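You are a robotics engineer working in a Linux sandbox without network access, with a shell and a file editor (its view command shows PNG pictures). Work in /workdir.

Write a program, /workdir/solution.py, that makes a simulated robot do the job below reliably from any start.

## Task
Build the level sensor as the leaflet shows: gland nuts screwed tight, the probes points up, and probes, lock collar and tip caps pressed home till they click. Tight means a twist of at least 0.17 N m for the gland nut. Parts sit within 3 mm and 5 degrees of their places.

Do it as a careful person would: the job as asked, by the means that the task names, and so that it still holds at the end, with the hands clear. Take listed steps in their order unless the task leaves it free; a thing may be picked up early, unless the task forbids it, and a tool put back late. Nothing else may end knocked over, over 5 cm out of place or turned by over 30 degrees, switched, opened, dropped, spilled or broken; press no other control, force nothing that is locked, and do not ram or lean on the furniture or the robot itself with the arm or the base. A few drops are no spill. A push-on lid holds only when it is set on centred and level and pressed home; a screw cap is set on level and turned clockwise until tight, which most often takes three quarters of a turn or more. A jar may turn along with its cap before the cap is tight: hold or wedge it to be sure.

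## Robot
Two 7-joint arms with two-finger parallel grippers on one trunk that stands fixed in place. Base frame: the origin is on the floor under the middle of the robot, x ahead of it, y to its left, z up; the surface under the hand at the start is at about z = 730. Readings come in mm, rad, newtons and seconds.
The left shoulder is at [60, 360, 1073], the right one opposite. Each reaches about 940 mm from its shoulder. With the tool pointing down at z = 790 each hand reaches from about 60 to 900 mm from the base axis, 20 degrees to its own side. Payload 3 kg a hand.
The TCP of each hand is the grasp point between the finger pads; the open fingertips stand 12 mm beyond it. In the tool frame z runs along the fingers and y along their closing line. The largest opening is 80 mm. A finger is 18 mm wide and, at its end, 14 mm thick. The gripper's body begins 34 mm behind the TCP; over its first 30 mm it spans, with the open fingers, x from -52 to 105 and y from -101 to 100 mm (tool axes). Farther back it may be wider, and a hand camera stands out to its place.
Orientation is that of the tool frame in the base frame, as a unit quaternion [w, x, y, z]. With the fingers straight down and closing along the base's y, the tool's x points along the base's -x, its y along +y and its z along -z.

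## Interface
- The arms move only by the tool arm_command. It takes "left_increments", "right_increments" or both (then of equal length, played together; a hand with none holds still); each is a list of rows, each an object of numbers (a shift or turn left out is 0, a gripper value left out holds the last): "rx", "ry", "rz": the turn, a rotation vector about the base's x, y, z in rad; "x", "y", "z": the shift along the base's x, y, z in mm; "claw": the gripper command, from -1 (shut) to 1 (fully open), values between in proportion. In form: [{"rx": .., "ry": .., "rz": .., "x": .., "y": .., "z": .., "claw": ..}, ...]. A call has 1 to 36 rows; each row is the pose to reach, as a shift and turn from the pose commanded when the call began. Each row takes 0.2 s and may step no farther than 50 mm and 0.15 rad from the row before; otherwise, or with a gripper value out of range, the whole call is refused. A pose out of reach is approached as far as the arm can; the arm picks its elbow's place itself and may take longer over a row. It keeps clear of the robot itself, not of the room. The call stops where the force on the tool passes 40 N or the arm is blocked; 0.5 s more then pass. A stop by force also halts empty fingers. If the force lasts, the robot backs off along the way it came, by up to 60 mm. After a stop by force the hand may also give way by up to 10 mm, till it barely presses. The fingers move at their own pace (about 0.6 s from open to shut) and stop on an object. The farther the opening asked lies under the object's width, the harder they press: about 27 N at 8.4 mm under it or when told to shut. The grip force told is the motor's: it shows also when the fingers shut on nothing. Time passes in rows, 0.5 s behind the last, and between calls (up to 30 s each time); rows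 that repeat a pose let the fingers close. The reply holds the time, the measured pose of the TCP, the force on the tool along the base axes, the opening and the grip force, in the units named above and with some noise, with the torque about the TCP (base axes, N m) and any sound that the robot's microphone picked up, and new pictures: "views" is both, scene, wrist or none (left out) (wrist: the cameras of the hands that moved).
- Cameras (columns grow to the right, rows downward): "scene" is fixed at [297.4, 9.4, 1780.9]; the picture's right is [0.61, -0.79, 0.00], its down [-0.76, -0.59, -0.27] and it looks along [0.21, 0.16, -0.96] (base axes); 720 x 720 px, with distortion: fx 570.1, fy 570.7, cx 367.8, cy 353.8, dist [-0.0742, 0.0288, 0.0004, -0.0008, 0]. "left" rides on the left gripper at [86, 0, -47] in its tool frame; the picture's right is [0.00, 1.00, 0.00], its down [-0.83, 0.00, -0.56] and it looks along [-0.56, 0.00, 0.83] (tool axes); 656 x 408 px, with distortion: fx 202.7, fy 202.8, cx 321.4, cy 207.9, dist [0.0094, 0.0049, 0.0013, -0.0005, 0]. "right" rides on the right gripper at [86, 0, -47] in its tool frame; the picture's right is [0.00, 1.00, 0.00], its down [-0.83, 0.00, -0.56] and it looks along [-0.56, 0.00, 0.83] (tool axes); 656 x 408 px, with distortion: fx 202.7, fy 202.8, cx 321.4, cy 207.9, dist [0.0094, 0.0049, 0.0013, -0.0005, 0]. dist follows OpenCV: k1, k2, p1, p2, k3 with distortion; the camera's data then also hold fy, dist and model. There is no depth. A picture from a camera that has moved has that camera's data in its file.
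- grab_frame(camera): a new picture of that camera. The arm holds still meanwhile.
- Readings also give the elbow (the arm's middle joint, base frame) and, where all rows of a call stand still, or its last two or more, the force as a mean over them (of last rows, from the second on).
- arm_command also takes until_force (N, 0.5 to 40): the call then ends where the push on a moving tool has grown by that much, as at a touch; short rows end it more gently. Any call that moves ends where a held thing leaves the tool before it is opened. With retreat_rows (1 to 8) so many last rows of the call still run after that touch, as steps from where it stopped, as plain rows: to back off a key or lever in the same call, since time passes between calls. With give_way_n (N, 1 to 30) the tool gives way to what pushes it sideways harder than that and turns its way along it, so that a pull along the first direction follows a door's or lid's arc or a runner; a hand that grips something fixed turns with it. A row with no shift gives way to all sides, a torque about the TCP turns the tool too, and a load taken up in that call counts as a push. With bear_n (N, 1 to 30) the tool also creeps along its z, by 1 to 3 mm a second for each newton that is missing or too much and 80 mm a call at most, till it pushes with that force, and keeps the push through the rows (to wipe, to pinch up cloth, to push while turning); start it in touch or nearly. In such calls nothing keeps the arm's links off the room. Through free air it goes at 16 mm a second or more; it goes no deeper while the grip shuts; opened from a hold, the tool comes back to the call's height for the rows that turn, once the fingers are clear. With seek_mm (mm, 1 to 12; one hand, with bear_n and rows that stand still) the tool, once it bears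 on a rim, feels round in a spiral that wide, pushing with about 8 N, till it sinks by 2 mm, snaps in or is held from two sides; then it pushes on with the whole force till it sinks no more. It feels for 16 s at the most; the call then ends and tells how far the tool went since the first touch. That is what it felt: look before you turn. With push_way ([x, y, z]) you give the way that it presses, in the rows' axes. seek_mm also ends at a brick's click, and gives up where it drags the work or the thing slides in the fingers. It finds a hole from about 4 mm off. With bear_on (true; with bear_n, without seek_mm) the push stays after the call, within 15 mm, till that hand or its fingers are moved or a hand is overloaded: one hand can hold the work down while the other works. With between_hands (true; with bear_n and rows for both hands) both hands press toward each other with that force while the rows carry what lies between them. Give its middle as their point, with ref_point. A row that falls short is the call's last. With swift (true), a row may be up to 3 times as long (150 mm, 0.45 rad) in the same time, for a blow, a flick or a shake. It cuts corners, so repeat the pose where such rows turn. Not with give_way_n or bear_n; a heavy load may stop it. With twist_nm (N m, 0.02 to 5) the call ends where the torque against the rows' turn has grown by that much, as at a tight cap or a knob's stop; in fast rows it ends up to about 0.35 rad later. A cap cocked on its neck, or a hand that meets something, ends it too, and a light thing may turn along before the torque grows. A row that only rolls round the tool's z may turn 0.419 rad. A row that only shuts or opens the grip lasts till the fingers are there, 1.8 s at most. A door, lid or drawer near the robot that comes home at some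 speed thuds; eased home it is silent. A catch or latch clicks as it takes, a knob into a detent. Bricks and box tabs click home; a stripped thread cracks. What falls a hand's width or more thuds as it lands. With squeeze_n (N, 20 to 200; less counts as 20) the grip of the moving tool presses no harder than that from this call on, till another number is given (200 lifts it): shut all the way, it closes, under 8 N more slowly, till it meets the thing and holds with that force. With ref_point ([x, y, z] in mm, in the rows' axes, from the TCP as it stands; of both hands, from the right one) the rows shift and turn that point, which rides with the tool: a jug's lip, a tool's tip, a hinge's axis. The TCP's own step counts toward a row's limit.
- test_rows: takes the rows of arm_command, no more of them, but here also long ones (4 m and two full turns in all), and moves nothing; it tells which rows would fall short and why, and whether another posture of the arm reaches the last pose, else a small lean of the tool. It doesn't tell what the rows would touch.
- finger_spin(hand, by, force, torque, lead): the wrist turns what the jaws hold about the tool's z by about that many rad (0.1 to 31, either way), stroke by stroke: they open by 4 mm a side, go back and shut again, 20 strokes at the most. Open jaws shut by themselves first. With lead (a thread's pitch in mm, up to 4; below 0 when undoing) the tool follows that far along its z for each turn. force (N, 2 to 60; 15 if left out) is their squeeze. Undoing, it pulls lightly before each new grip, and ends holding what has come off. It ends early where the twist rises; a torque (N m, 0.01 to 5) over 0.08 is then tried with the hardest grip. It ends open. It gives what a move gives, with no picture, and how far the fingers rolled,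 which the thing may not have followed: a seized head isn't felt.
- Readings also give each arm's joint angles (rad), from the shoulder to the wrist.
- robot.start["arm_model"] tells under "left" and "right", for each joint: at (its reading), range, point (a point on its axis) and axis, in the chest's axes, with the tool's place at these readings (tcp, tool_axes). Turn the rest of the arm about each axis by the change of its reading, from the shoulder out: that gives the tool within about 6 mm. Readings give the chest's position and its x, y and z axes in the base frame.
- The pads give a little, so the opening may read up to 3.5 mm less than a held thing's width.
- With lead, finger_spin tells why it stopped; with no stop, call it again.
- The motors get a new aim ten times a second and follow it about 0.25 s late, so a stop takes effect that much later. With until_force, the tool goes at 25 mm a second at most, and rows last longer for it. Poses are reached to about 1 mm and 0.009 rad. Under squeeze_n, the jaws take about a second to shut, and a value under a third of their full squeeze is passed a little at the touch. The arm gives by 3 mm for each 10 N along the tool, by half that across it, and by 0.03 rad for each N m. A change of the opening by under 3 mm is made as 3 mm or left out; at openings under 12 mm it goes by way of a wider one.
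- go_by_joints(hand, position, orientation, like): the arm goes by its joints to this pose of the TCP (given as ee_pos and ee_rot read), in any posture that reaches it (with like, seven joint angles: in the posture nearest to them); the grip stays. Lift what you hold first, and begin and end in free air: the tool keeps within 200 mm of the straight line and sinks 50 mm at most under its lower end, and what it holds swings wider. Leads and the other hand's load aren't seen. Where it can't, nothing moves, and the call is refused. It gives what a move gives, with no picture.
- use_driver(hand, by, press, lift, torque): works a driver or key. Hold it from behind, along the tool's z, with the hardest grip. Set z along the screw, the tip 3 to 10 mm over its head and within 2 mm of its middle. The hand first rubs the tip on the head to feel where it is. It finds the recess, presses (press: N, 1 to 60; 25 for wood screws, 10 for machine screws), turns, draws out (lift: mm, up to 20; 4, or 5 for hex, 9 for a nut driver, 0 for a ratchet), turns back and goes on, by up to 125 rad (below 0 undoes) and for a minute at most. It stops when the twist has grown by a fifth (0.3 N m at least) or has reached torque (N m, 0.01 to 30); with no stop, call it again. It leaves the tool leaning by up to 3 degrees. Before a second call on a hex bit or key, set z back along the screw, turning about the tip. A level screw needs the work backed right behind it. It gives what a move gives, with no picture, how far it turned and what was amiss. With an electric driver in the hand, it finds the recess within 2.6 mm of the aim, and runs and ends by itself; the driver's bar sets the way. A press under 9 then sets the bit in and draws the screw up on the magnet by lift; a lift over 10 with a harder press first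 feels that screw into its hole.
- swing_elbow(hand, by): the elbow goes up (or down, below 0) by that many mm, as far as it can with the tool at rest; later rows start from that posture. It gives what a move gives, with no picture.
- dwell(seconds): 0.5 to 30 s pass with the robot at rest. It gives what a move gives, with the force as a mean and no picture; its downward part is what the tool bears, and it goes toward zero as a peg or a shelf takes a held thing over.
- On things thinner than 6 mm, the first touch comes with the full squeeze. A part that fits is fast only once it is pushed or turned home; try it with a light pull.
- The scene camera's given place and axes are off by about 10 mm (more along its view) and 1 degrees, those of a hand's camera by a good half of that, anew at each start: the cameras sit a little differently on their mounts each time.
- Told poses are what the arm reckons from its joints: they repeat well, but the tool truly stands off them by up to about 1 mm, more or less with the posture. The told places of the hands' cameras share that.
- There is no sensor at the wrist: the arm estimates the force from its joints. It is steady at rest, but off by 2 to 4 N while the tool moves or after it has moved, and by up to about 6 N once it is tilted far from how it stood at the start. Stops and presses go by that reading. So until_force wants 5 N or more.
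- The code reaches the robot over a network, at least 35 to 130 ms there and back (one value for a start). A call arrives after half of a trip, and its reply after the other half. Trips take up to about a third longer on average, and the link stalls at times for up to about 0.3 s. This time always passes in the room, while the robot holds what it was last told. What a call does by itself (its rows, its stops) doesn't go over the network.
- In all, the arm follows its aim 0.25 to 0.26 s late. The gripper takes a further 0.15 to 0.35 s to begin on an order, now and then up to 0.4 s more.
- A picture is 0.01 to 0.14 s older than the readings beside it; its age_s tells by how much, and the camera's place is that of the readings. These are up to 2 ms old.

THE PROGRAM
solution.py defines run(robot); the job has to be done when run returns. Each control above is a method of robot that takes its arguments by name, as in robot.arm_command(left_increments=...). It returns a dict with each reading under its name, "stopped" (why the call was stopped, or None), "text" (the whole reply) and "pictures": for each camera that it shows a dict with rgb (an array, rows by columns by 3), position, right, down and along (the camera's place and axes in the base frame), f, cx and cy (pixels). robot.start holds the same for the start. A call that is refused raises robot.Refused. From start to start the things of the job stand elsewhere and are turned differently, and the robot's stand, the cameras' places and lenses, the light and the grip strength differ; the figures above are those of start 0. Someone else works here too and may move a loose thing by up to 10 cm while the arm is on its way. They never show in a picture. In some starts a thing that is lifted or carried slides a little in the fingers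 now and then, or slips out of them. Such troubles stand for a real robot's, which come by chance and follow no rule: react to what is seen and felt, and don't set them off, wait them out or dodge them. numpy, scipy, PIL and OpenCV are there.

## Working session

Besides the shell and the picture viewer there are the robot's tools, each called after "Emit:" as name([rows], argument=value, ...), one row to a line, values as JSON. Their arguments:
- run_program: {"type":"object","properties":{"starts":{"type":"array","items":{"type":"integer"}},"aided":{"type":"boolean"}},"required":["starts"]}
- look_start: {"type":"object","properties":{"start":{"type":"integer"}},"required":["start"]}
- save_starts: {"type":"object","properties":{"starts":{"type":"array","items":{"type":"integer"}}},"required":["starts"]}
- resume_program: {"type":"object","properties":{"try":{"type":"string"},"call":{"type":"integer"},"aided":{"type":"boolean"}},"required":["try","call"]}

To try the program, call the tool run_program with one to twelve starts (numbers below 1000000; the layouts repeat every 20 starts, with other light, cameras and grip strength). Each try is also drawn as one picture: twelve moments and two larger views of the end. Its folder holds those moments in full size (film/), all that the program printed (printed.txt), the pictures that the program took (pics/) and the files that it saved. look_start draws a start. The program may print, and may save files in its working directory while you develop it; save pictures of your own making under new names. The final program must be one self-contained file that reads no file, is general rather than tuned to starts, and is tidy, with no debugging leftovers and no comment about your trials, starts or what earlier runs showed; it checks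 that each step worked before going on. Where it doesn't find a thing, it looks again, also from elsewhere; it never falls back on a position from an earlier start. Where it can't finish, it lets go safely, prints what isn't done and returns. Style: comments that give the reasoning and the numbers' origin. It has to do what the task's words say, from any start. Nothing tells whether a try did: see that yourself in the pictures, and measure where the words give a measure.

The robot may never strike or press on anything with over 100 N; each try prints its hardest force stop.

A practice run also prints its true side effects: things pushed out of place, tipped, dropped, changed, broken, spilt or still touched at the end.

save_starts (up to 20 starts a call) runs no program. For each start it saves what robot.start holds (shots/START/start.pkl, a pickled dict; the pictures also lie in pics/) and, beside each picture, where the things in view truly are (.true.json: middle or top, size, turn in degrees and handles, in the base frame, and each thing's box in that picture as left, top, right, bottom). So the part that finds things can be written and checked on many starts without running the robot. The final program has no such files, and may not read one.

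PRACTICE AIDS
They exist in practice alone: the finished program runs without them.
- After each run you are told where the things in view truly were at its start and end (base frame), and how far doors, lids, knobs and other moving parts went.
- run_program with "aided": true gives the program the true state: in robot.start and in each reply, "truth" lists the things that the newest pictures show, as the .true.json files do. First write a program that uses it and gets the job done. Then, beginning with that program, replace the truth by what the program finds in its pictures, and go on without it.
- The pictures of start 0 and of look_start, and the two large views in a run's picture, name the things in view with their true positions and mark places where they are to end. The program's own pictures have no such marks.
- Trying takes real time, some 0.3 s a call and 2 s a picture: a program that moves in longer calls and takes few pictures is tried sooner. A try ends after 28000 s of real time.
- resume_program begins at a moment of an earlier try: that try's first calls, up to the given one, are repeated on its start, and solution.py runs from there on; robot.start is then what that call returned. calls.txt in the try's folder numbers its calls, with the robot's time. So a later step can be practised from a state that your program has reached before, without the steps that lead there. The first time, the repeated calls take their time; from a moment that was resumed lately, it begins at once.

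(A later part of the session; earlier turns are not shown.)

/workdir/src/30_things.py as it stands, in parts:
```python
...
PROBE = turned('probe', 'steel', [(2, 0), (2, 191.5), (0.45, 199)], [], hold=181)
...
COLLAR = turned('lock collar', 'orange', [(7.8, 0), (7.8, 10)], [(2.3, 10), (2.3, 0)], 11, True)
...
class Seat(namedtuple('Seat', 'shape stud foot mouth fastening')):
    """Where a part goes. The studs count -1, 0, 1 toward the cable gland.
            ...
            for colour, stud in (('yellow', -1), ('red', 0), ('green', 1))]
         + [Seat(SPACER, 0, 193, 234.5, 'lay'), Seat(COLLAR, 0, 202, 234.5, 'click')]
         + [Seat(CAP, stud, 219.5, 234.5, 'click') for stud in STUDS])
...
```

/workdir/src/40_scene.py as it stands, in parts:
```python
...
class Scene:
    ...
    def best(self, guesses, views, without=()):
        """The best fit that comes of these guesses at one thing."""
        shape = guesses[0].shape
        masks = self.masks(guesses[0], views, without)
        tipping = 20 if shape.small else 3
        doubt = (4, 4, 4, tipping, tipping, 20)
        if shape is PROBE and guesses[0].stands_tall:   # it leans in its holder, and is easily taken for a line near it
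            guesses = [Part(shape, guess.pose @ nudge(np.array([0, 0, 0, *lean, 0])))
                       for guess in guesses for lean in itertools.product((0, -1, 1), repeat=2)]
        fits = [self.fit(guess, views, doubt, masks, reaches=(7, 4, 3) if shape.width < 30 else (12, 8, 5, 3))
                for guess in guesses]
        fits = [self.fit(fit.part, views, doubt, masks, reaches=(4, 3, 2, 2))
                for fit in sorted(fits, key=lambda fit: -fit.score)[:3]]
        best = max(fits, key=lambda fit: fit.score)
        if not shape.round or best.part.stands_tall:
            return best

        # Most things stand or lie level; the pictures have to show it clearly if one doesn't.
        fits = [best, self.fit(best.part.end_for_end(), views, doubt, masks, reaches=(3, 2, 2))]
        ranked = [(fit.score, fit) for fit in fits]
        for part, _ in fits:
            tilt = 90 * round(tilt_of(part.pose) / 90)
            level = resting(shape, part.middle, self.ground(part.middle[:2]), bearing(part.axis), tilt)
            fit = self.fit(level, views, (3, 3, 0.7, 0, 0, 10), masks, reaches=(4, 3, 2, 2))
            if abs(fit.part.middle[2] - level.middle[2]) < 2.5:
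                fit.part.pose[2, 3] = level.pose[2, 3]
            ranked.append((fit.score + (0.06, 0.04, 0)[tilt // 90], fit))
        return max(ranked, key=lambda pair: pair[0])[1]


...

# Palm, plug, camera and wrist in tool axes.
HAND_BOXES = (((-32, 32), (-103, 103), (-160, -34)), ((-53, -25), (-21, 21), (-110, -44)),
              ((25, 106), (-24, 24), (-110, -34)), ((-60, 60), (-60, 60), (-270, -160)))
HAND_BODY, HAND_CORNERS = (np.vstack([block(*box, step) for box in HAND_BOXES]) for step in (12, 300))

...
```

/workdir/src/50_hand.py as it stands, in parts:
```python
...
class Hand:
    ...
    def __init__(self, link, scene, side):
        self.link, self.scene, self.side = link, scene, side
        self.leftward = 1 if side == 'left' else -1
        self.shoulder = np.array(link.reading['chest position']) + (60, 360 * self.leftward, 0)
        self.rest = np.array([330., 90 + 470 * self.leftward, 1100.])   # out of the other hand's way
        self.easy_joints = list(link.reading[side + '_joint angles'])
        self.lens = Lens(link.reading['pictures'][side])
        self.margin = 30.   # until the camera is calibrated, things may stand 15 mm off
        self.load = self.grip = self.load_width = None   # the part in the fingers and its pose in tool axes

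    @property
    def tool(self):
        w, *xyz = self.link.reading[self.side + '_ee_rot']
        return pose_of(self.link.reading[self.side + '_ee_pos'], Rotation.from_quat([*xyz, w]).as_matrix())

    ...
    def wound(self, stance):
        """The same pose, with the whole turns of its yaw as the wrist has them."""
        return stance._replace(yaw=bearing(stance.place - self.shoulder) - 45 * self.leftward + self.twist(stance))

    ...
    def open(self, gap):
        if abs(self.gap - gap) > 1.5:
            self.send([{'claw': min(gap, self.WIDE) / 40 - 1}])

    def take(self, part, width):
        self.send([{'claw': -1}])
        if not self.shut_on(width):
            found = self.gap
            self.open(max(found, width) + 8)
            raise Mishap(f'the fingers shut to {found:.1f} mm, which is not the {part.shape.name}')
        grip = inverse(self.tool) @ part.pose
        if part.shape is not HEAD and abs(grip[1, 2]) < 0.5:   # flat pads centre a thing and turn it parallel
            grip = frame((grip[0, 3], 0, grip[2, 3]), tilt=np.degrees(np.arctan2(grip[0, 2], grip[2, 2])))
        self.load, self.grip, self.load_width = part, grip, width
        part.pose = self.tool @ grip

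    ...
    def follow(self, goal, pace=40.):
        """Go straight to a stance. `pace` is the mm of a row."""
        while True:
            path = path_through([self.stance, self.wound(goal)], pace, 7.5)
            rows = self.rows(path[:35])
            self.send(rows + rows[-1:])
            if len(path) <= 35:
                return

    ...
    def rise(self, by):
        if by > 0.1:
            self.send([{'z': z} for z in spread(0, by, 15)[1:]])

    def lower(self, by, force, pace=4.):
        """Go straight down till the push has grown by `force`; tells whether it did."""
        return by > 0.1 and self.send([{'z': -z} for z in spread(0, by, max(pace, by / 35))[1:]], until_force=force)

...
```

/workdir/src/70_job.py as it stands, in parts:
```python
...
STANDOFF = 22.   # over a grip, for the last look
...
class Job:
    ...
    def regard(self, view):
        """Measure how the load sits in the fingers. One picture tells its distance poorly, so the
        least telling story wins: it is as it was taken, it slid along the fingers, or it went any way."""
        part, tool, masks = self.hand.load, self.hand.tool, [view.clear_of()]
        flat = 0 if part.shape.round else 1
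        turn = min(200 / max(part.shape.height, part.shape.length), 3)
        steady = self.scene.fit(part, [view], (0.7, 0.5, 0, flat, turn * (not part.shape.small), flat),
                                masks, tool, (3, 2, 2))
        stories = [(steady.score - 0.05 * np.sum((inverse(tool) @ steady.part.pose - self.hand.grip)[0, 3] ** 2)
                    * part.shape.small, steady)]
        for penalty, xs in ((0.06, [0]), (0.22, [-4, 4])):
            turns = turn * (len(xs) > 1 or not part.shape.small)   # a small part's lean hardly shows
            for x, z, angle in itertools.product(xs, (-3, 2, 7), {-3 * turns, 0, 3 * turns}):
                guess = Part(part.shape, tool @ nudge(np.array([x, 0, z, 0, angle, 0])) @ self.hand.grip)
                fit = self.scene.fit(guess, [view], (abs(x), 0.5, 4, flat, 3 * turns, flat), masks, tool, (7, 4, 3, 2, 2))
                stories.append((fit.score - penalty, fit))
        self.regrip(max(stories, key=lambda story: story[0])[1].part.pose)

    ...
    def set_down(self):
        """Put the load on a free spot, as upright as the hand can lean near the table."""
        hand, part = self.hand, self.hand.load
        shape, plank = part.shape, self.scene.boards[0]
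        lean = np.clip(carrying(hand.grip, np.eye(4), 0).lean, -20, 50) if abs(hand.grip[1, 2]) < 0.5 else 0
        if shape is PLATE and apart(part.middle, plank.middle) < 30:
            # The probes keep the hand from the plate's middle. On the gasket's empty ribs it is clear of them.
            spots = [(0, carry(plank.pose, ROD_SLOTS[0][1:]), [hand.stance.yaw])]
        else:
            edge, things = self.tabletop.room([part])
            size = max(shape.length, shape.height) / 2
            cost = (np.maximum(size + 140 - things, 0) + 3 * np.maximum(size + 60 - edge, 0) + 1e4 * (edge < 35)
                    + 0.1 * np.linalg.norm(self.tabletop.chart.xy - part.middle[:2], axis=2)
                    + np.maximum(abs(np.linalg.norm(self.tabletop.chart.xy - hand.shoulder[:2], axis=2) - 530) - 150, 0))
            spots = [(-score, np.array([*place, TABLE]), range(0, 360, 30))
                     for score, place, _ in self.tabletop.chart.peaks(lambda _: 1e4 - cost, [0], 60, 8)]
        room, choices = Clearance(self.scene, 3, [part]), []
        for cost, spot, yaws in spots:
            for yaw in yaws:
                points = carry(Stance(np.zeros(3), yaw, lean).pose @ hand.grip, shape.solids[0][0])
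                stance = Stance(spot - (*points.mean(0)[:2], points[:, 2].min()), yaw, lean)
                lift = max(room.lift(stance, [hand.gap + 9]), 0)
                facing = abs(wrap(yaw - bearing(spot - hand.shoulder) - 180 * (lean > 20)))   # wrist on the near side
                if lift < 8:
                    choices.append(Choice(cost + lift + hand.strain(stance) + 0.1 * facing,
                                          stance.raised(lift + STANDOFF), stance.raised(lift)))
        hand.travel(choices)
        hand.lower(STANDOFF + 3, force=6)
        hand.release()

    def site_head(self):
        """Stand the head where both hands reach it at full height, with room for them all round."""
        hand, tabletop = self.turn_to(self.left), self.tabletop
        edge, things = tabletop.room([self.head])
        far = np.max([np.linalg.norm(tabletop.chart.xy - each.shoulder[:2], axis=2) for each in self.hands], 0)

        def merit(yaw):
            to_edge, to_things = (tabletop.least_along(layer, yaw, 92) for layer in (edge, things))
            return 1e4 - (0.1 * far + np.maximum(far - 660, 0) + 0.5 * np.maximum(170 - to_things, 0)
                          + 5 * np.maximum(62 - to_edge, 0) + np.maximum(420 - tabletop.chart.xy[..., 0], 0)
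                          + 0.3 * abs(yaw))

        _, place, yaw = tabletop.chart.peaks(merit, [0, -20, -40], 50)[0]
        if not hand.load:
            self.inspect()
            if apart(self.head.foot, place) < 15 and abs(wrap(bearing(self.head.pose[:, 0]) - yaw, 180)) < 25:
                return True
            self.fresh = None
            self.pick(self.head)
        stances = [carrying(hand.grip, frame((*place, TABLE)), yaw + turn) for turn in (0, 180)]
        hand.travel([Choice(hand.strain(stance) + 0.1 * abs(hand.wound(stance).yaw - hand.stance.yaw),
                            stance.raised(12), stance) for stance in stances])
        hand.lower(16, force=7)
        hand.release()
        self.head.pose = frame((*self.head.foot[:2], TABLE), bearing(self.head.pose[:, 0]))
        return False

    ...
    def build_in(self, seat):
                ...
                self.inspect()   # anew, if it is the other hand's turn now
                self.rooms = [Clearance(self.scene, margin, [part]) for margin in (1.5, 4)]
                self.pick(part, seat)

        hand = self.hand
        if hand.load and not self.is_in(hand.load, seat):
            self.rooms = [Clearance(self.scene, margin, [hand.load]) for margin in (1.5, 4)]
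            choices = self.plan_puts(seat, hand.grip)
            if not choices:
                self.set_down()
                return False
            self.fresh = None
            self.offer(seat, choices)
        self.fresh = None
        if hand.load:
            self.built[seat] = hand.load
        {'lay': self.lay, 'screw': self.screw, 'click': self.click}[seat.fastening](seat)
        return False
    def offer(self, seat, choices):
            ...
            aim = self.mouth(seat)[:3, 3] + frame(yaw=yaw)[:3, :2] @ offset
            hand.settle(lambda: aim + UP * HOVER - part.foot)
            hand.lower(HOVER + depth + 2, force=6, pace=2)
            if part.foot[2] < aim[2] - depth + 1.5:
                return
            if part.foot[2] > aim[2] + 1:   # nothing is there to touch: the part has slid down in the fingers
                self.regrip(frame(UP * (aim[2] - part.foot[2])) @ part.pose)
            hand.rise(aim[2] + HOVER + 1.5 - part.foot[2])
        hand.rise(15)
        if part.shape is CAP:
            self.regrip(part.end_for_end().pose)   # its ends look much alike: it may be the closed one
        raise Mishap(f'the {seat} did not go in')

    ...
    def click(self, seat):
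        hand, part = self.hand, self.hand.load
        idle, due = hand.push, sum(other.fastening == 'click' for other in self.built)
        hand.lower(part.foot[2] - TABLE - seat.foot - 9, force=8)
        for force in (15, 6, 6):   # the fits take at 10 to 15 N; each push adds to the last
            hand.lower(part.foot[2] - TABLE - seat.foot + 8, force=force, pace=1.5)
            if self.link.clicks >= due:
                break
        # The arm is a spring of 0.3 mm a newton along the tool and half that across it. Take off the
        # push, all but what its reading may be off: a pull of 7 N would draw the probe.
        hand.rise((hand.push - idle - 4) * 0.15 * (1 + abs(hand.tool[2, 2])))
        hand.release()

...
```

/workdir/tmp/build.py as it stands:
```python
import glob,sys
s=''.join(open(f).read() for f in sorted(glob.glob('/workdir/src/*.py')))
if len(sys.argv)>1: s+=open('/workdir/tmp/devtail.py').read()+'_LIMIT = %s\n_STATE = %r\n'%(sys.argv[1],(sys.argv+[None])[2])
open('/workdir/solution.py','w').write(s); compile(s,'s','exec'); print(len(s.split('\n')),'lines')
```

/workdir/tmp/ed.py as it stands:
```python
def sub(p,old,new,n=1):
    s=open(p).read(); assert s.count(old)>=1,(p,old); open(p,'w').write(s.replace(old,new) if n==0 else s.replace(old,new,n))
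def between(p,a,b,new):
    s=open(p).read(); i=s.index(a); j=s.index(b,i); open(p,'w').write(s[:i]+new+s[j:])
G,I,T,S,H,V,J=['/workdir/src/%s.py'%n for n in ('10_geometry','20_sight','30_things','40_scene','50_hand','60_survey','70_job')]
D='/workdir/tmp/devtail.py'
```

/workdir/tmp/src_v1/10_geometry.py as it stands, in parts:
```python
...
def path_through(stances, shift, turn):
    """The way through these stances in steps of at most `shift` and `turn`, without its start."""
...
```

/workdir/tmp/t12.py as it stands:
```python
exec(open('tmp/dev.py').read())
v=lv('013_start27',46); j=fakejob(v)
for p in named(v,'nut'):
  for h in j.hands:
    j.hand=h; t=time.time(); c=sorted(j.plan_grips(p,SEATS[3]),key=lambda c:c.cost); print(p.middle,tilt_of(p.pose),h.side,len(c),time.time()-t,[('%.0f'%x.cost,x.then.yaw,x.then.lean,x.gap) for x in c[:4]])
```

```bash
cd /workdir; python - <<'EOF'
exec(open('/workdir/tmp/ed.py').read())
sub(S,"for step in (12, 300))","for step in (6, 300))")
sub(S,"# Palm, plug, camera and wrist in tool axes.","# Palm, plug, camera and wrist in tool axes, as points so close that no probe slips between them.")
sub(S,"""                       for guess in guesses for lean in itertools.product((0, -1, 1), repeat=2)]
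""","""                       for guess in guesses for lean in itertools.product((0, -1, 1), repeat=2)]
            doubt = (2, 2, 0, 1, 1, 0)
""")
sub(H,"""            path = path_through([self.stance, self.wound(goal)], pace, 7.5)
""","""            askew = int(abs(self.tool[2, 1]) > 0.015)   # after a knock, the first row only levels the hand
            path = [self.stance] * askew + path_through([self.stance, self.wound(goal)], pace, 7.5)
""")
sub(H,"""        self.load, self.grip, self.load_width = part, grip, width
""","""        self.load, self.grip, self.load_width, self.misses = part, grip, width, 0
""")
sub(H,"""its pose in tool axes
""","""its pose in tool axes
        self.misses = 0                                  # how often it has missed its seat in this grip
""")
sub(J,"hand.lower(STANDOFF + 3, force=6)","hand.lower(STANDOFF + 8, force=6, pace=3)")
sub(J,"hand.lower(16, force=7)","hand.lower(22, force=7, pace=3)")
sub(J,"for force in (15, 6, 6):   # the fits take at 10 to 15 N; each push adds to the last","for force in (18, 22, 27):   # the fits take at 10 to 20 N")
sub(J,"((0.06, [0]), (0.22, [-4, 4]))","((0.06, [0]), (0.08 if self.hand.misses else 0.3, [-4, 4]))")
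sub(J,"            if not choices:\n                self.set_down()","            if not choices or hand.misses > 1 + (seat.shape is PROBE):\n                self.set_down()")
sub(J,"""        hand.rise(15)
""","""        hand.rise(15)
        hand.misses += 1
""")
sub(T,"Seat(COLLAR, 0, 202,","Seat(COLLAR, 0, 203,")
EOF
python tmp/t12.py | cut -c1-100;  python tmp/build.py 17
```

```text
[623.95  -4.8  739.48] 0.0 left 6 0.2207331657409668 [('12', np.int64(350), 0, np.float64(35.6)), ('
[623.95  -4.8  739.48] 0.0 right 5 0.20041990280151367 [('13', np.int64(350), 0, np.float64(35.6)), 
[ 344.46 -160.41  747.95] 0.0 left 540 0.2749185562133789 [('4', np.int64(250), 0, np.float64(35.6))
[ 344.46 -160.41  747.95] 0.0 right 546 0.27927613258361816 [('13', np.int64(90), 12, np.float64(35.
[466.   195.03 792.  ] 0.0 left 540 0.2745656967163086 [('4', np.int64(300), 0, np.float64(35.6)), (
[466.   195.03 792.  ] 0.0 right 516 0.27279067039489746 [('4', np.int64(100), 0, np.float64(35.6)),
1727 lines
```

Emit:
run_program(starts=[23,25,29,30,31,32,33,35,36,38,39,24], aided=true)

```text
start 23: the program ran to its end; ended at 730 s after 647 calls; force stops 0; side effects: none; picture: runs/016_start23/film.png
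truly, at the start (base frame, mm): sensor head middle [666.0, 179.0, 762.0], turned 1.0 degrees; flange gasket middle [493.0, 465.0, 753.0], turned -90.0 degrees; mounting plate middle [565.0, 465.0, 753.0], turned -90.0 degrees; yellow sleeve middle [640.0, -186.0, 800.0], turned -87.0 degrees; red sleeve middle [642.0, -241.0, 800.0], turned -87.0 degrees; green sleeve middle [637.0, -132.0, 800.0], turned -87.0 degrees; spacer bar middle [566.0, -115.0, 755.0], turned -87.0 degrees; gland nut middle [485.0, -133.0, 748.0], turned -78.0 degrees; ground probe middle [639.0, 550.0, 842.0], turned -90.0 degrees; tip cap middle [673.0, -197.0, 745.0], turned 100.0 degrees; gland nut middle [710.0, -53.0, 739.0], turned 26.0 degrees; ground probe middle [640.0, 500.0, 842.0], turned -90.0 degrees; tip cap middle [395.0, -267.0, 736.0], turned -29.0 degrees; gland nut middle [599.0, -269.0, 748.0], turned -109.0 degrees; ground probe middle [640.0, 450.0, 842.0], turned -90.0 degrees; tip cap middle [406.0, -191.0, 736.0], turned 179.0 degrees
truly, at the end (base frame, mm): sensor head middle [476.0, 109.0, 762.0], turned 0.0 degrees; flange gasket middle [472.0, 130.0, 786.0], turned -18.0 degrees; mounting plate middle [565.0, 465.0, 753.0], turned -90.0 degrees; yellow sleeve middle [640.0, -186.0, 800.0], turned -87.0 degrees; red sleeve middle [642.0, -241.0, 800.0], turned -87.0 degrees; green sleeve middle [637.0, -132.0, 800.0], turned -87.0 degrees; spacer bar middle [566.0, -115.0, 755.0], turned -87.0 degrees; gland nut middle [485.0, -133.0, 748.0], turned -78.0 degrees; ground probe middle [640.0, 550.0, 842.0], turned -90.0 degrees; tip cap middle [673.0, -197.0, 745.0], turned 100.0 degrees; gland nut middle [710.0, -53.0, 739.0], turned 26.0 degrees;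 ground probe middle [640.0, 500.0, 842.0], turned -90.0 degrees; tip cap middle [395.0, -267.0, 736.0], turned -29.0 degrees; gland nut middle [599.0, -269.0, 748.0], turned -109.0 degrees; ground probe middle [640.0, 450.0, 842.0], turned -90.0 degrees; tip cap middle [406.0, -191.0, 736.0], turned 179.0 degrees
Trying again: the gasket slipped out of the fingers.
Trying again: the sensor head was not where it had been.
Trying again: no gasket is to be seen.
Trying again: the cable gland is not in sight.
Trying again: the sensor head was not where it had been.
Trying again: no gasket is to be seen.
Trying again: the cable gland is not in sight.
Trying again: the sensor head was not where it had been.
Trying again: no gasket is to be seen.
Trying again: the cable gland is not in sight.
Not done: gasket; mounting plate; gland nut at the cable gland; gland nut in the middle; gland nut on the outer stud; probe at the cable gland; probe in the middle; probe on the outer stud; yellow sleeve on the outer stud; red sleeve in the middle; green sleeve at the cable gland; spacer bar; lock collar in the middle; tip cap at the cable gland; tip cap in the middle; tip cap on the outer stud.

start 25: the program ran to its end; ended at 1250 s after 800 calls; force stops 0; side effects: none; picture: runs/016_start25/film.png
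truly, at the start (base frame, mm): sensor head middle [632.0, 216.0, 762.0], turned 162.0 degrees; flange gasket middle [543.0, 565.0, 753.0], turned -90.0 degrees; mounting plate middle [615.0, 565.0, 753.0], turned -90.0 degrees; yellow sleeve middle [695.0, -90.0, 800.0], turned -90.0 degrees; red sleeve middle [695.0, -145.0, 800.0], turned -90.0 degrees; green sleeve middle [695.0, -35.0, 800.0], turned -90.0 degrees; spacer bar middle [625.0, -15.0, 755.0], turned -90.0 degrees; gland nut middle [759.0, 3.0, 739.0], turned 49.0 degrees; ground probe middle [689.0, 650.0, 842.0], turned -90.0 degrees; tip cap middle [533.0, -115.0, 750.0], turned -90.0 degrees; gland nut middle [575.0, 18.0, 748.0], turned 45.0 degrees; ground probe middle [689.0, 600.0, 842.0], turned -90.0 degrees; tip cap middle [634.0, -157.0, 745.0], turned -90.0 degrees; gland nut middle [487.0, -143.0, 748.0], turned -5.0 degrees; ground probe middle [689.0, 550.0, 842.0], turned -90.0 degrees; tip cap middle [486.0, -56.0, 745.0], turned 92.0 degrees
truly, at the end (base frame, mm): sensor head middle [501.0, 140.0, 762.0], turned 179.0 degrees; flange gasket middle [511.0, 139.0, 776.0], turned -1.0 degrees; mounting plate middle [511.0, 139.0, 780.0], turned 179.0 degrees; yellow sleeve middle [695.0, -90.0, 800.0], turned -90.0 degrees; red sleeve middle [695.0, -145.0, 800.0], turned -90.0 degrees; green sleeve middle [695.0, -35.0, 800.0], turned -90.0 degrees; spacer bar middle [625.0, -15.0, 755.0], turned -90.0 degrees; gland nut middle [465.0, 140.0, 792.0], turned 126.0 degrees; ground probe middle [572.0, 89.0, 775.0], turned -171.0 degrees; tip cap middle [533.0, -115.0, 750.0], turned -90.0 degrees; gland nut middle [511.0, 140.0, 792.0], turned 64.0 degrees; ground probe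 middle [511.0, 139.0, 865.0], turned -139.0 degrees; tip cap middle [631.0, -157.0, 745.0], turned -177.0 degrees; gland nut middle [557.0, 139.0, 792.0], turned -10.0 degrees; ground probe middle [465.0, 140.0, 865.0], turned -151.0 degrees; tip cap middle [483.0, -56.0, 745.0], turned 179.0 degrees
Trying again: the gland nut is no longer where it was.
Trying again: the gland nut slipped out of the fingers.
Trying again: the gland nut slipped out of the fingers.
Trying again: the probe is no longer where it was.
Trying again: the left arm found no way to where it has to go.
Trying again: the fingers shut to 0.0 mm, which is not the probe.
Trying again: the probe is no longer where it was.
Trying again: the probe is no longer where it was.
Trying again: the probe is no longer where it was.
Trying again: the probe is no longer where it was.
Trying again: the probe is no longer where it was.
Trying again: the probe is no longer where it was.
Not done: probe on the outer stud; yellow sleeve on the outer stud; red sleeve in the middle; green sleeve at the cable gland; spacer bar; lock collar in the middle; tip cap at the cable gland; tip cap in the middle; tip cap on the outer stud.

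start 29: the program ran to its end; ended at 1604 s after 1092 calls; force stops 0; side effects: none; picture: runs/016_start29/film.png
truly, at the start (base frame, mm): sensor head middle [527.0, 227.0, 762.0], turned -152.0 degrees; flange gasket middle [435.0, 566.0, 753.0], turned -92.0 degrees; mounting plate middle [507.0, 564.0, 753.0], turned -92.0 degrees; yellow sleeve middle [595.0, -90.0, 800.0], turned -90.0 degrees; red sleeve middle [595.0, -145.0, 800.0], turned -90.0 degrees; green sleeve middle [595.0, -35.0, 800.0], turned -90.0 degrees; spacer bar middle [525.0, -15.0, 755.0], turned -90.0 degrees; gland nut middle [374.0, 82.0, 742.0], turned -153.0 degrees; ground probe middle [584.0, 647.0, 842.0], turned -92.0 degrees; tip cap middle [564.0, -110.0, 745.0], turned 178.0 degrees; gland nut middle [376.0, -24.0, 748.0], turned 137.0 degrees; ground probe middle [583.0, 597.0, 842.0], turned -92.0 degrees; tip cap middle [456.0, -186.0, 736.0], turned -91.0 degrees; gland nut middle [508.0, -143.0, 748.0], turned 17.0 degrees; ground probe middle [582.0, 547.0, 842.0], turned -92.0 degrees; tip cap middle [489.0, -64.0, 745.0], turned 94.0 degrees
truly, at the end (base frame, mm): sensor head middle [407.0, 195.0, 762.0], turned 179.0 degrees; flange gasket middle [416.0, 194.0, 776.0], turned -1.0 degrees; mounting plate middle [416.0, 195.0, 780.0], turned 179.0 degrees; yellow sleeve middle [463.0, 194.0, 862.0], turned -36.0 degrees; red sleeve middle [417.0, 195.0, 862.0], turned -130.0 degrees; green sleeve middle [371.0, 195.0, 862.0], turned -51.0 degrees; spacer bar middle [417.0, 194.0, 927.0], turned -1.0 degrees; gland nut middle [417.0, 194.0, 792.0], turned 43.0 degrees; ground probe middle [463.0, 193.0, 865.0], turned -135.0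 degrees; tip cap middle [562.0, -109.0, 745.0], turned 170.0 degrees; gland nut middle [371.0, 195.0, 792.0], turned 107.0 degrees; ground probe middle [417.0, 194.0, 865.0], turned -164.0 degrees; tip cap middle [417.0, 194.0, 960.0], turned -44.0 degrees; gland nut middle [463.0, 194.0, 792.0], turned 20.0 degrees; ground probe middle [371.0, 195.0, 865.0], turned -164.0 degrees; tip cap middle [371.0, 195.0, 960.0], turned -148.0 degrees
Trying again: the gland nut is no longer where it was.
Trying again: the right arm found no way to where it has to go.
Trying again: the right arm found no way to where it has to go.
Trying again: the right arm found no way to where it has to go.
Trying again: the right arm found no way to where it has to go.
Trying again: the right arm found no way to where it has to go.
Trying again: the right arm found no way to where it has to go.
Trying again: the right arm found no way to where it has to go.
Trying again: the right arm found no way to where it has to go.
Trying again: the right arm found no way to where it has to go.
Trying again: the right arm found no way to where it has to go.
Trying again: the right arm found no way to where it has to go.
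Trying again: the right arm found no way to where it has to go.
Not done: tip cap on the outer stud.

start 30: the program ran to its end; ended at 1952 s after 1300 calls; force stops 0; side effects: none; picture: runs/016_start30/film.png
truly, at the start (base frame, mm): sensor head middle [565.0, 301.0, 762.0], turned 53.0 degrees; flange gasket middle [449.0, 565.0, 753.0], turned -90.0 degrees; mounting plate middle [521.0, 565.0, 753.0], turned -90.0 degrees; yellow sleeve middle [595.0, -90.0, 800.0], turned -90.0 degrees; red sleeve middle [595.0, -145.0, 800.0], turned -90.0 degrees; green sleeve middle [595.0, -35.0, 800.0], turned -90.0 degrees; spacer bar middle [525.0, -15.0, 755.0], turned -90.0 degrees; gland nut middle [463.0, 80.0, 744.0], turned 96.0 degrees; ground probe middle [595.0, 649.0, 842.0], turned -90.0 degrees; tip cap middle [627.0, -109.0, 745.0], turned 32.0 degrees; gland nut middle [418.0, 88.0, 739.0], turned -177.0 degrees; ground probe middle [595.0, 599.0, 842.0], turned -90.0 degrees; tip cap middle [481.0, -66.0, 745.0], turned -159.0 degrees; ground probe middle [595.0, 549.0, 842.0], turned -90.0 degrees; tip cap middle [548.0, -179.0, 745.0], turned -165.0 degrees; lock collar middle [515.0, -84.0, 744.0], turned -25.0 degrees
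truly, at the end (base frame, mm): sensor head middle [425.0, 195.0, 762.0], turned -2.0 degrees; flange gasket middle [415.0, 195.0, 776.0], turned -2.0 degrees; mounting plate middle [415.0, 196.0, 780.0], turned 178.0 degrees; yellow sleeve middle [370.0, 197.0, 862.0], turned -93.0 degrees; red sleeve middle [416.0, 195.0, 862.0], turned -51.0 degrees; green sleeve middle [461.0, 194.0, 862.0], turned -120.0 degrees; spacer bar middle [416.0, 195.0, 927.0], turned -2.0 degrees; gland nut middle [370.0, 197.0, 792.0], turned 112.0 degrees; ground probe middle [370.0, 197.0, 866.0], turned -171.0 degrees; tip cap middle [462.0, 194.0, 960.0], turned 94.0 degrees; gland nut middle [462.0, 194.0, 792.0], turned -47.0 degrees; ground probe middle [416.0, 195.0, 865.0], turned -164.0 degrees; tip cap middle [677.0, -267.0, 736.0], turned 62.0 degrees; gland nut middle [416.0, 196.0, 792.0], turned 9.0 degrees; ground probe middle [462.0, 194.0, 865.0], turned -165.0 degrees; tip cap middle [397.0, 306.0, 736.0], turned 57.0 degrees
Trying again: no sensor head is to be seen.
Not done: tip cap in the middle; tip cap on the outer stud.

start 31: the program ran to its end; ended at 1831 s after 948 calls; force stops 1, the hardest at 40 N; side effects: none; picture: runs/016_start31/film.png
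truly, at the start (base frame, mm): sensor head middle [639.0, 162.0, 762.0], turned -38.0 degrees; flange gasket middle [493.0, 515.0, 753.0], turned -90.0 degrees; mounting plate middle [565.0, 515.0, 753.0], turned -90.0 degrees; yellow sleeve middle [645.0, -140.0, 800.0], turned -90.0 degrees; red sleeve middle [645.0, -195.0, 800.0], turned -90.0 degrees; green sleeve middle [645.0, -85.0, 800.0], turned -90.0 degrees; spacer bar middle [575.0, -65.0, 755.0], turned -90.0 degrees; gland nut middle [506.0, -7.0, 748.0], turned -38.0 degrees; ground probe middle [639.0, 600.0, 842.0], turned -90.0 degrees; tip cap middle [535.0, -153.0, 745.0], turned -30.0 degrees; gland nut middle [446.0, -34.0, 748.0], turned 112.0 degrees; ground probe middle [639.0, 550.0, 842.0], turned -90.0 degrees; tip cap middle [384.0, -176.0, 736.0], turned 162.0 degrees; gland nut middle [695.0, -161.0, 744.0], turned -21.0 degrees; ground probe middle [639.0, 500.0, 842.0], turned -90.0 degrees; tip cap middle [622.0, -252.0, 736.0], turned 153.0 degrees
truly, at the end (base frame, mm): sensor head middle [467.0, 166.0, 762.0], turned -1.0 degrees; flange gasket middle [456.0, 166.0, 776.0], turned -1.0 degrees; mounting plate middle [458.0, 166.0, 780.0], turned 179.0 degrees; yellow sleeve middle [411.0, 168.0, 862.0], turned -40.0 degrees; red sleeve middle [457.0, 167.0, 862.0], turned -91.0 degrees; green sleeve middle [503.0, 165.0, 862.0], turned -33.0 degrees; spacer bar middle [457.0, 167.0, 927.0], turned -2.0 degrees; gland nut middle [503.0, 165.0, 792.0], turned -7.0 degrees; ground probe middle [411.0, 168.0, 866.0], turned -164.0 degrees; tip cap middle [411.0, 168.0, 960.0], turned 80.0 degrees; gland nut middle [457.0, 166.0, 792.0], turned 81.0 degrees; tip cap middle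 [503.0, 165.0, 960.0], turned -62.0 degrees; gland nut middle [411.0, 168.0, 792.0], turned -75.0 degrees; ground probe middle [503.0, 165.0, 866.0], turned -151.0 degrees; tip cap middle [457.0, 166.0, 960.0], turned -118.0 degrees; lock collar middle [457.0, 166.0, 938.0], turned 6.0 degrees
The level sensor is built.

start 32: the program ran to its end; ended at 1429 s after 902 calls; force stops 1, the hardest at 41 N; side effects: lp rod3 on the floor; picture: runs/016_start32/film.png
truly, at the start (base frame, mm): sensor head middle [571.0, 372.0, 762.0], turned -57.0 degrees; flange gasket middle [443.0, 615.0, 753.0], turned -90.0 degrees; mounting plate middle [515.0, 615.0, 753.0], turned -90.0 degrees; yellow sleeve middle [595.0, -40.0, 800.0], turned -90.0 degrees; red sleeve middle [595.0, -95.0, 800.0], turned -90.0 degrees; green sleeve middle [595.0, 15.0, 800.0], turned -90.0 degrees; spacer bar middle [525.0, 35.0, 755.0], turned -90.0 degrees; gland nut middle [402.0, 129.0, 744.0], turned 145.0 degrees; ground probe middle [589.0, 700.0, 842.0], turned -90.0 degrees; tip cap middle [496.0, -47.0, 745.0], turned -15.0 degrees; gland nut middle [452.0, 143.0, 739.0], turned -135.0 degrees; ground probe middle [589.0, 650.0, 842.0], turned -90.0 degrees; tip cap middle [387.0, -57.0, 745.0], turned -30.0 degrees; gland nut middle [644.0, -125.0, 744.0], turned -166.0 degrees; ground probe middle [590.0, 600.0, 842.0], turned -90.0 degrees; tip cap middle [645.0, -76.0, 736.0], turned 24.0 degrees
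truly, at the end (base frame, mm): sensor head middle [426.0, -203.0, 762.0], turned 0.0 degrees; mounting plate middle [416.0, -203.0, 780.0], turned 0.0 degrees; yellow sleeve middle [595.0, -40.0, 800.0], turned -90.0 degrees; red sleeve middle [595.0, -95.0, 800.0], turned -90.0 degrees; green sleeve middle [595.0, 15.0, 800.0], turned -90.0 degrees; spacer bar middle [525.0, 35.0, 755.0], turned -90.0 degrees; gland nut middle [417.0, -203.0, 792.0], turned 83.0 degrees; ground probe middle [663.0, 233.0, 732.0], turned -113.0 degrees; tip cap middle [495.0, -47.0, 745.0], turned -15.0 degrees; gland nut middle [371.0, -203.0, 792.0], turned -96.0 degrees; ground probe middle [461.0, -202.0, 865.0], turned -70.0 degrees; tip cap middle [387.0, -57.0, 745.0], turned -30.0 degrees; gland nut middle [463.0, -204.0, 792.0], turned 97.0 degrees; ground probe middle [462.0, -532.0, 2.0], turned 179.0 degrees; tip cap middle [645.0, -76.0, 736.0], turned 24.0 degrees; lock collar middle [525.0, -63.0, 744.0], turned -90.0 degrees
Trying again: the mounting plate slipped out of the fingers.
Trying again: the mounting plate is no longer where it was.
Trying again: the gland nut slipped out of the fingers.
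Trying again: the gland nut slipped out of the fingers.
Not done: probe at the cable gland; probe in the middle; probe on the outer stud; yellow sleeve on the outer stud; red sleeve in the middle; green sleeve at the cable gland; spacer bar; lock collar in the middle; tip cap at the cable gland; tip cap in the middle; tip cap on the outer stud.

start 33: the program ran to its end; ended at 1727 s after 1064 calls; force stops 0; side effects: none; picture: runs/016_start33/film.png
truly, at the start (base frame, mm): sensor head middle [515.0, 194.0, 762.0], turned 3.0 degrees; flange gasket middle [393.0, 515.0, 753.0], turned -90.0 degrees; mounting plate middle [465.0, 515.0, 753.0], turned -90.0 degrees; yellow sleeve middle [545.0, -140.0, 800.0], turned -90.0 degrees; red sleeve middle [545.0, -195.0, 800.0], turned -90.0 degrees; green sleeve middle [545.0, -85.0, 800.0], turned -90.0 degrees; spacer bar middle [475.0, -65.0, 755.0], turned -90.0 degrees; gland nut middle [421.0, -81.0, 748.0], turned 0.0 degrees; ground probe middle [539.0, 600.0, 842.0], turned -90.0 degrees; tip cap middle [414.0, -162.0, 745.0], turned 80.0 degrees; gland nut middle [434.0, -10.0, 748.0], turned 9.0 degrees; ground probe middle [539.0, 550.0, 842.0], turned -90.0 degrees; tip cap middle [443.0, -239.0, 740.0], turned -91.0 degrees; gland nut middle [339.0, -199.0, 748.0], turned 150.0 degrees; ground probe middle [539.0, 500.0, 842.0], turned -90.0 degrees; tip cap middle [604.0, -112.0, 736.0], turned -9.0 degrees
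truly, at the end (base frame, mm): sensor head middle [423.0, 166.0, 762.0], turned -1.0 degrees; flange gasket middle [414.0, 167.0, 776.0], turned -1.0 degrees; mounting plate middle [414.0, 167.0, 780.0], turned -1.0 degrees; yellow sleeve middle [368.0, 167.0, 862.0], turned -32.0 degrees; red sleeve middle [414.0, 167.0, 862.0], turned -40.0 degrees; green sleeve middle [460.0, 166.0, 862.0], turned -32.0 degrees; spacer bar middle [414.0, 166.0, 927.0], turned -1.0 degrees; gland nut middle [414.0, 166.0, 792.0], turned 77.0 degrees; ground probe middle [368.0, 167.0, 865.0], turned -165.0 degrees; tip cap middle [460.0, 166.0, 960.0], turned -99.0 degrees; gland nut middle [460.0, 166.0, 792.0], turned -50.0 degrees; ground probe middle [414.0, 166.0, 865.0], turned -150.0 degrees; tip cap middle [729.0, -345.0, 736.0], turned 170.0 degrees; gland nut middle [368.0, 167.0, 792.0], turned -166.0 degrees; ground probe middle [460.0, 166.0, 865.0], turned -151.0 degrees; tip cap middle [604.0, -112.0, 736.0], turned -9.0 degrees
Trying again: the tip cap is no longer where it was.
Trying again: the tip cap is no longer where it was.
Trying again: the tip cap is no longer where it was.
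Trying again: the tip cap is no longer where it was.
Trying again: the tip cap is no longer where it was.
Trying again: the tip cap is no longer where it was.
Trying again: the tip cap is no longer where it was.
Trying again: the tip cap is no longer where it was.
Trying again: the tip cap is no longer where it was.
Not done: tip cap in the middle; tip cap on the outer stud.

start 35: the program ran to its end; ended at 762 s after 430 calls; force stops 0; side effects: none; picture: runs/016_start35/film.png
truly, at the start (base frame, mm): sensor head middle [648.0, 229.0, 762.0], turned 40.0 degrees; flange gasket middle [543.0, 465.0, 753.0], turned -90.0 degrees; mounting plate middle [615.0, 465.0, 753.0], turned -90.0 degrees; yellow sleeve middle [695.0, -190.0, 800.0], turned -90.0 degrees; red sleeve middle [695.0, -245.0, 800.0], turned -90.0 degrees; green sleeve middle [695.0, -135.0, 800.0], turned -90.0 degrees; spacer bar middle [625.0, -115.0, 755.0], turned -90.0 degrees; gland nut middle [456.0, -41.0, 739.0], turned 98.0 degrees; ground probe middle [689.0, 550.0, 842.0], turned -90.0 degrees; tip cap middle [589.0, -217.0, 745.0], turned 17.0 degrees; gland nut middle [734.0, -134.0, 748.0], turned 23.0 degrees; ground probe middle [689.0, 500.0, 842.0], turned -90.0 degrees; tip cap middle [753.0, -208.0, 736.0], turned 13.0 degrees; gland nut middle [491.0, -173.0, 748.0], turned -15.0 degrees; ground probe middle [689.0, 450.0, 842.0], turned -90.0 degrees; tip cap middle [622.0, -235.0, 745.0], turned -56.0 degrees
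truly, at the end (base frame, mm): sensor head middle [525.0, 119.0, 762.0], turned 2.0 degrees; flange gasket middle [515.0, 118.0, 776.0], turned 2.0 degrees; mounting plate middle [516.0, 118.0, 780.0], turned 2.0 degrees; yellow sleeve middle [695.0, -190.0, 800.0], turned -90.0 degrees; red sleeve middle [695.0, -245.0, 800.0], turned -90.0 degrees; green sleeve middle [695.0, -135.0, 800.0], turned -90.0 degrees; spacer bar middle [625.0, -115.0, 755.0], turned -90.0 degrees; gland nut middle [470.0, 117.0, 792.0], turned 22.0 degrees; ground probe middle [689.0, 550.0, 842.0], turned -90.0 degrees; tip cap middle [591.0, -214.0, 745.0], turned 49.0 degrees; gland nut middle [734.0, -134.0, 748.0], turned 23.0 degrees; ground probe middle [690.0, 500.0, 842.0], turned -90.0 degrees; tip cap middle [753.0, -208.0, 736.0], turned 13.0 degrees; gland nut middle [516.0, 118.0, 792.0], turned 28.0 degrees; ground probe middle [690.0, 450.0, 842.0], turned -90.0 degrees; tip cap middle [619.0, -234.0, 745.0], turned 156.0 degrees
Trying again: the mounting plate slipped out of the fingers.
Trying again: the right arm found no way to where it has to go.
Trying again: the right arm found no way to where it has to go.
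Trying again: the right arm found no way to where it has to go.
Trying again: the right arm found no way to where it has to go.
Trying again: the right arm found no way to where it has to go.
Trying again: the right arm found no way to where it has to go.
Trying again: the right arm found no way to where it has to go.
Trying again: the right arm found no way to where it has to go.
Trying again: the right arm found no way to where it has to go.
Trying again: the right arm found no way to where it has to go.
Not done: gland nut on the outer stud; probe at the cable gland; probe in the middle; probe on the outer stud; yellow sleeve on the outer stud; red sleeve in the middle; green sleeve at the cable gland; spacer bar; lock collar in the middle; tip cap at the cable gland; tip cap in the middle; tip cap on the outer stud.

start 36: the program ran to its end; ended at 796 s after 393 calls; force stops 0; side effects: none; picture: runs/016_start36/film.png
truly, at the start (base frame, mm): sensor head middle [655.0, 261.0, 762.0], turned 45.0 degrees; flange gasket middle [543.0, 515.0, 753.0], turned -90.0 degrees; mounting plate middle [615.0, 515.0, 753.0], turned -90.0 degrees; yellow sleeve middle [695.0, -140.0, 800.0], turned -90.0 degrees; red sleeve middle [695.0, -195.0, 800.0], turned -90.0 degrees; green sleeve middle [695.0, -85.0, 800.0], turned -90.0 degrees; spacer bar middle [625.0, -65.0, 755.0], turned -90.0 degrees; gland nut middle [558.0, -43.0, 748.0], turned 96.0 degrees; ground probe middle [689.0, 600.0, 842.0], turned -90.0 degrees; tip cap middle [541.0, -149.0, 745.0], turned 47.0 degrees; gland nut middle [719.0, -39.0, 748.0], turned -156.0 degrees; ground probe middle [689.0, 550.0, 842.0], turned -90.0 degrees; tip cap middle [527.0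, -237.0, 736.0], turned -178.0 degrees; gland nut middle [727.0, -92.0, 748.0], turned 7.0 degrees; ground probe middle [689.0, 500.0, 842.0], turned -90.0 degrees; tip cap middle [624.0, -211.0, 745.0], turned 21.0 degrees
truly, at the end (base frame, mm): sensor head middle [527.0, 117.0, 762.0], turned 1.0 degrees; flange gasket middle [516.0, 117.0, 776.0], turned 0.0 degrees; mounting plate middle [517.0, 117.0, 780.0], turned 1.0 degrees; yellow sleeve middle [695.0, -140.0, 800.0], turned -90.0 degrees; red sleeve middle [695.0, -195.0, 800.0], turned -90.0 degrees; green sleeve middle [695.0, -85.0, 800.0], turned -90.0 degrees; spacer bar middle [625.0, -65.0, 755.0], turned -90.0 degrees; gland nut middle [471.0, 117.0, 792.0], turned 97.0 degrees; ground probe middle [689.0, 600.0, 842.0], turned -90.0 degrees; tip cap middle [540.0, -148.0, 745.0], turned 166.0 degrees; gland nut middle [517.0, 117.0, 792.0], turned 51.0 degrees; ground probe middle [689.0, 550.0, 842.0], turned -90.0 degrees; tip cap middle [527.0, -237.0, 736.0], turned -178.0 degrees; gland nut middle [727.0, -92.0, 748.0], turned 7.0 degrees; ground probe middle [690.0, 500.0, 842.0], turned -90.0 degrees; tip cap middle [625.0, -208.0, 745.0], turned 82.0 degrees
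Trying again: the right arm found no way to where it has to go.
Trying again: the right arm found no way to where it has to go.
Trying again: the right arm found no way to where it has to go.
Trying again: the right arm found no way to where it has to go.
Trying again: the right arm found no way to where it has to go.
Trying again: the right arm found no way to where it has to go.
Trying again: the right arm found no way to where it has to go.
Trying again: the right arm found no way to where it has to go.
Trying again: the right arm found no way to where it has to go.
Trying again: the right arm found no way to where it has to go.
Not done: gland nut on the outer stud; probe at the cable gland; probe in the middle; probe on the outer stud; yellow sleeve on the outer stud; red sleeve in the middle; green sleeve at the cable gland; spacer bar; lock collar in the middle; tip cap at the cable gland; tip cap in the middle; tip cap on the outer stud.

start 38: the program ran to its end; ended at 1361 s after 844 calls; force stops 0; side effects: none; picture: runs/016_start38/film.png
truly, at the start (base frame, mm): sensor head middle [625.0, 140.0, 762.0], turned 25.0 degrees; flange gasket middle [543.0, 515.0, 753.0], turned -90.0 degrees; mounting plate middle [615.0, 515.0, 753.0], turned -90.0 degrees; yellow sleeve middle [695.0, -140.0, 800.0], turned -90.0 degrees; red sleeve middle [695.0, -195.0, 800.0], turned -90.0 degrees; green sleeve middle [695.0, -85.0, 800.0], turned -90.0 degrees; spacer bar middle [625.0, -65.0, 755.0], turned -90.0 degrees; gland nut middle [744.0, 14.0, 744.0], turned -176.0 degrees; ground probe middle [690.0, 600.0, 842.0], turned -90.0 degrees; tip cap middle [527.0, -152.0, 745.0], turned 168.0 degrees; gland nut middle [563.0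, 15.0, 748.0], turned 119.0 degrees; ground probe middle [690.0, 550.0, 842.0], turned -90.0 degrees; tip cap middle [492.0, -214.0, 745.0], turned 10.0 degrees; gland nut middle [502.0, -94.0, 748.0], turned -70.0 degrees; ground probe middle [690.0, 500.0, 842.0], turned -90.0 degrees; tip cap middle [637.0, -239.0, 736.0], turned 97.0 degrees
truly, at the end (base frame, mm): sensor head middle [527.0, 120.0, 762.0], turned 0.0 degrees; flange gasket middle [517.0, 120.0, 776.0], turned 0.0 degrees; mounting plate middle [517.0, 119.0, 780.0], turned 0.0 degrees; yellow sleeve middle [695.0, -140.0, 800.0], turned -90.0 degrees; red sleeve middle [695.0, -195.0, 800.0], turned -90.0 degrees; green sleeve middle [695.0, -85.0, 800.0], turned -90.0 degrees; spacer bar middle [625.0, -65.0, 755.0], turned -90.0 degrees; gland nut middle [472.0, 120.0, 792.0], turned 128.0 degrees; ground probe middle [518.0, 120.0, 865.0], turned -131.0 degrees; tip cap middle [527.0, -152.0, 745.0], turned 168.0 degrees; gland nut middle [564.0, 120.0, 792.0], turned 142.0 degrees; ground probe middle [527.0, 192.0, 766.0], turned -61.0 degrees; tip cap middle [492.0, -214.0, 745.0], turned 10.0 degrees; gland nut middle [518.0, 120.0, 792.0], turned -62.0 degrees; ground probe middle [563.0, 120.0, 865.0], turned -150.0 degrees; tip cap middle [637.0, -239.0, 736.0], turned 97.0 degrees
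Trying again: the probe slipped out of the fingers.
Trying again: the probe is no longer where it was.
Trying again: the probe is no longer where it was.
Trying again: the probe is no longer where it was.
Trying again: the probe is no longer where it was.
Trying again: the probe is no longer where it was.
Trying again: the probe is no longer where it was.
Trying again: the left arm found no way to where it has to go.
Trying again: the left arm found no way to where it has to go.
Trying again: the probe is no longer where it was.
Trying again: the probe is no longer where it was.
Trying again: the probe is no longer where it was.
Not done: probe on the outer stud; yellow sleeve on the outer stud; red sleeve in the middle; green sleeve at the cable gland; spacer bar; lock collar in the middle; tip cap at the cable gland; tip cap in the middle; tip cap on the outer stud.

start 39: the program ran to its end; ended at 1754 s after 1265 calls; force stops 1, the hardest at 40 N; side effects: none; picture: runs/016_start39/film.png
truly, at the start (base frame, mm): sensor head middle [618.0, 357.0, 762.0], turned 166.0 degrees; flange gasket middle [485.0, 626.0, 753.0], turned -95.0 degrees; mounting plate middle [557.0, 619.0, 753.0], turned -95.0 degrees; yellow sleeve middle [645.0, -40.0, 800.0], turned -90.0 degrees; red sleeve middle [645.0, -95.0, 800.0], turned -90.0 degrees; green sleeve middle [645.0, 15.0, 800.0], turned -90.0 degrees; spacer bar middle [575.0, 35.0, 755.0], turned -90.0 degrees; gland nut middle [464.0, 64.0, 748.0], turned -4.0 degrees; ground probe middle [639.0, 697.0, 842.0], turned -95.0 degrees; tip cap middle [547.0, -50.0, 745.0], turned -146.0 degrees; gland nut middle [720.0, 102.0, 739.0], turned 111.0 degrees; ground probe middle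 [634.0, 647.0, 842.0], turned -95.0 degrees; tip cap middle [437.0, -118.0, 745.0], turned -65.0 degrees; gland nut middle [505.0, -84.0, 748.0], turned 67.0 degrees; ground probe middle [630.0, 597.0, 842.0], turned -95.0 degrees; tip cap middle [557.0, -128.0, 745.0], turned 10.0 degrees
truly, at the end (base frame, mm): sensor head middle [453.0, 191.0, 762.0], turned 180.0 degrees; flange gasket middle [462.0, 190.0, 776.0], turned 179.0 degrees; mounting plate middle [463.0, 190.0, 780.0], turned 180.0 degrees; yellow sleeve middle [645.0, -40.0, 800.0], turned -90.0 degrees; red sleeve middle [645.0, -95.0, 800.0], turned -90.0 degrees; green sleeve middle [645.0, 15.0, 800.0], turned -90.0 degrees; spacer bar middle [575.0, 35.0, 755.0], turned -90.0 degrees; gland nut middle [417.0, 191.0, 792.0], turned -14.0 degrees; ground probe middle [496.0, 139.0, 775.0], turned 129.0 degrees; tip cap middle [546.0, -48.0, 745.0], turned 123.0 degrees; gland nut middle [463.0, 191.0, 792.0], turned 4.0 degrees; ground probe middle [463.0, 191.0, 865.0], turned -165.0 degrees; tip cap middle [434.0, -119.0, 745.0], turned -158.0 degrees; gland nut middle [509.0, 190.0, 792.0], turned 85.0 degrees; ground probe middle [417.0, 192.0, 865.0], turned -135.0 degrees; tip cap middle [557.0, -125.0, 745.0], turned 102.0 degrees
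Trying again: the mounting plate slipped out of the fingers.
Trying again: the gland nut slipped out of the fingers.
Trying again: the probe slipped out of the fingers.
Trying again: no probe is to be seen.
Trying again: the left arm found no way to where it has to go.
Trying again: the probe is no longer where it was.
Trying again: the left arm found no way to where it has to go.
Trying again: the left arm found no way to where it has to go.
Trying again: the left arm found no way to where it has to go.
Trying again: the left arm found no way to where it has to go.
Trying again: the left arm found no way to where it has to go.
Trying again: no probe is to be seen.
Trying again: the probe is no longer where it was.
Not done: probe on the outer stud; yellow sleeve on the outer stud; red sleeve in the middle; green sleeve at the cable gland; spacer bar; lock collar in the middle; tip cap at the cable gland; tip cap in the middle; tip cap on the outer stud.

start 24: the program ran to its end; ended at 1311 s after 1069 calls; force stops 1, the hardest at 40 N; side effects: none; picture: runs/016_start24/film.png
truly, at the start (base frame, mm): sensor head middle [625.0, 45.0, 762.0], turned 172.0 degrees; flange gasket middle [493.0, 415.0, 753.0], turned -90.0 degrees; mounting plate middle [565.0, 415.0, 753.0], turned -90.0 degrees; yellow sleeve middle [645.0, -240.0, 800.0], turned -90.0 degrees; red sleeve middle [645.0, -295.0, 800.0], turned -90.0 degrees; green sleeve middle [645.0, -185.0, 800.0], turned -90.0 degrees; spacer bar middle [575.0, -165.0, 755.0], turned -90.0 degrees; gland nut middle [521.0, -56.0, 739.0], turned -13.0 degrees; ground probe middle [639.0, 500.0, 842.0], turned -90.0 degrees; tip cap middle [512.0, -260.0, 745.0], turned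 -56.0 degrees; gland nut middle [416.0, -162.0, 744.0], turned 76.0 degrees; ground probe middle [639.0, 450.0, 842.0], turned -90.0 degrees; tip cap middle [430.0, -249.0, 745.0], turned -107.0 degrees; gland nut middle [586.0, -311.0, 748.0], turned -85.0 degrees; ground probe middle [639.0, 400.0, 842.0], turned -90.0 degrees; tip cap middle [628.0, -343.0, 736.0], turned -87.0 degrees
truly, at the end (base frame, mm): sensor head middle [451.0, 111.0, 762.0], turned 173.0 degrees; flange gasket middle [479.0, 61.0, 750.0], turned -8.0 degrees; mounting plate middle [565.0, 415.0, 753.0], turned -90.0 degrees; yellow sleeve middle [645.0, -240.0, 800.0], turned -90.0 degrees; red sleeve middle [645.0, -295.0, 800.0], turned -90.0 degrees; green sleeve middle [645.0, -185.0, 800.0], turned -90.0 degrees; spacer bar middle [575.0, -165.0, 755.0], turned -90.0 degrees; gland nut middle [521.0, -56.0, 739.0], turned -13.0 degrees; ground probe middle [640.0, 500.0, 842.0], turned -90.0 degrees; tip cap middle [512.0, -260.0, 745.0], turned -56.0 degrees; gland nut middle [416.0, -162.0, 744.0], turned 76.0 degrees; ground probe middle [640.0, 450.0, 842.0], turned -90.0 degrees; tip cap middle [430.0, -249.0, 745.0], turned -107.0 degrees; gland nut middle [586.0, -311.0, 748.0], turned -85.0 degrees; ground probe middle [640.0, 400.0, 842.0], turned -90.0 degrees; tip cap middle [628.0, -343.0, 736.0], turned -87.0 degrees
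Trying again: the sensor head slipped out of the fingers.
Trying again: the sensor head was not where it had been.
Trying again: the gasket slipped out of the fingers.
Trying again: the gasket slipped out of the fingers.
Trying again: the sensor head was not where it had been.
Trying again: no gasket is to be seen.
Trying again: no gasket is to be seen.
Trying again: no gasket is to be seen.
Trying again: the left arm was stopped: stopped in row 1 (left hand): the arm was blocked (forearm on something outside); the commanded pose is now the measured one.
Trying again: no gasket is to be seen.
Trying again: no gasket is to be seen.
Trying again: no gasket is to be seen.
Not done: gasket; mounting plate; gland nut at the cable gland; gland nut in the middle; gland nut on the outer stud; probe at the cable gland; probe in the middle; probe on the outer stud; yellow sleeve on the outer stud; red sleeve in the middle; green sleeve at the cable gland; spacer bar; lock collar in the middle; tip cap at the cable gland; tip cap in the middle; tip cap on the outer stud.
```

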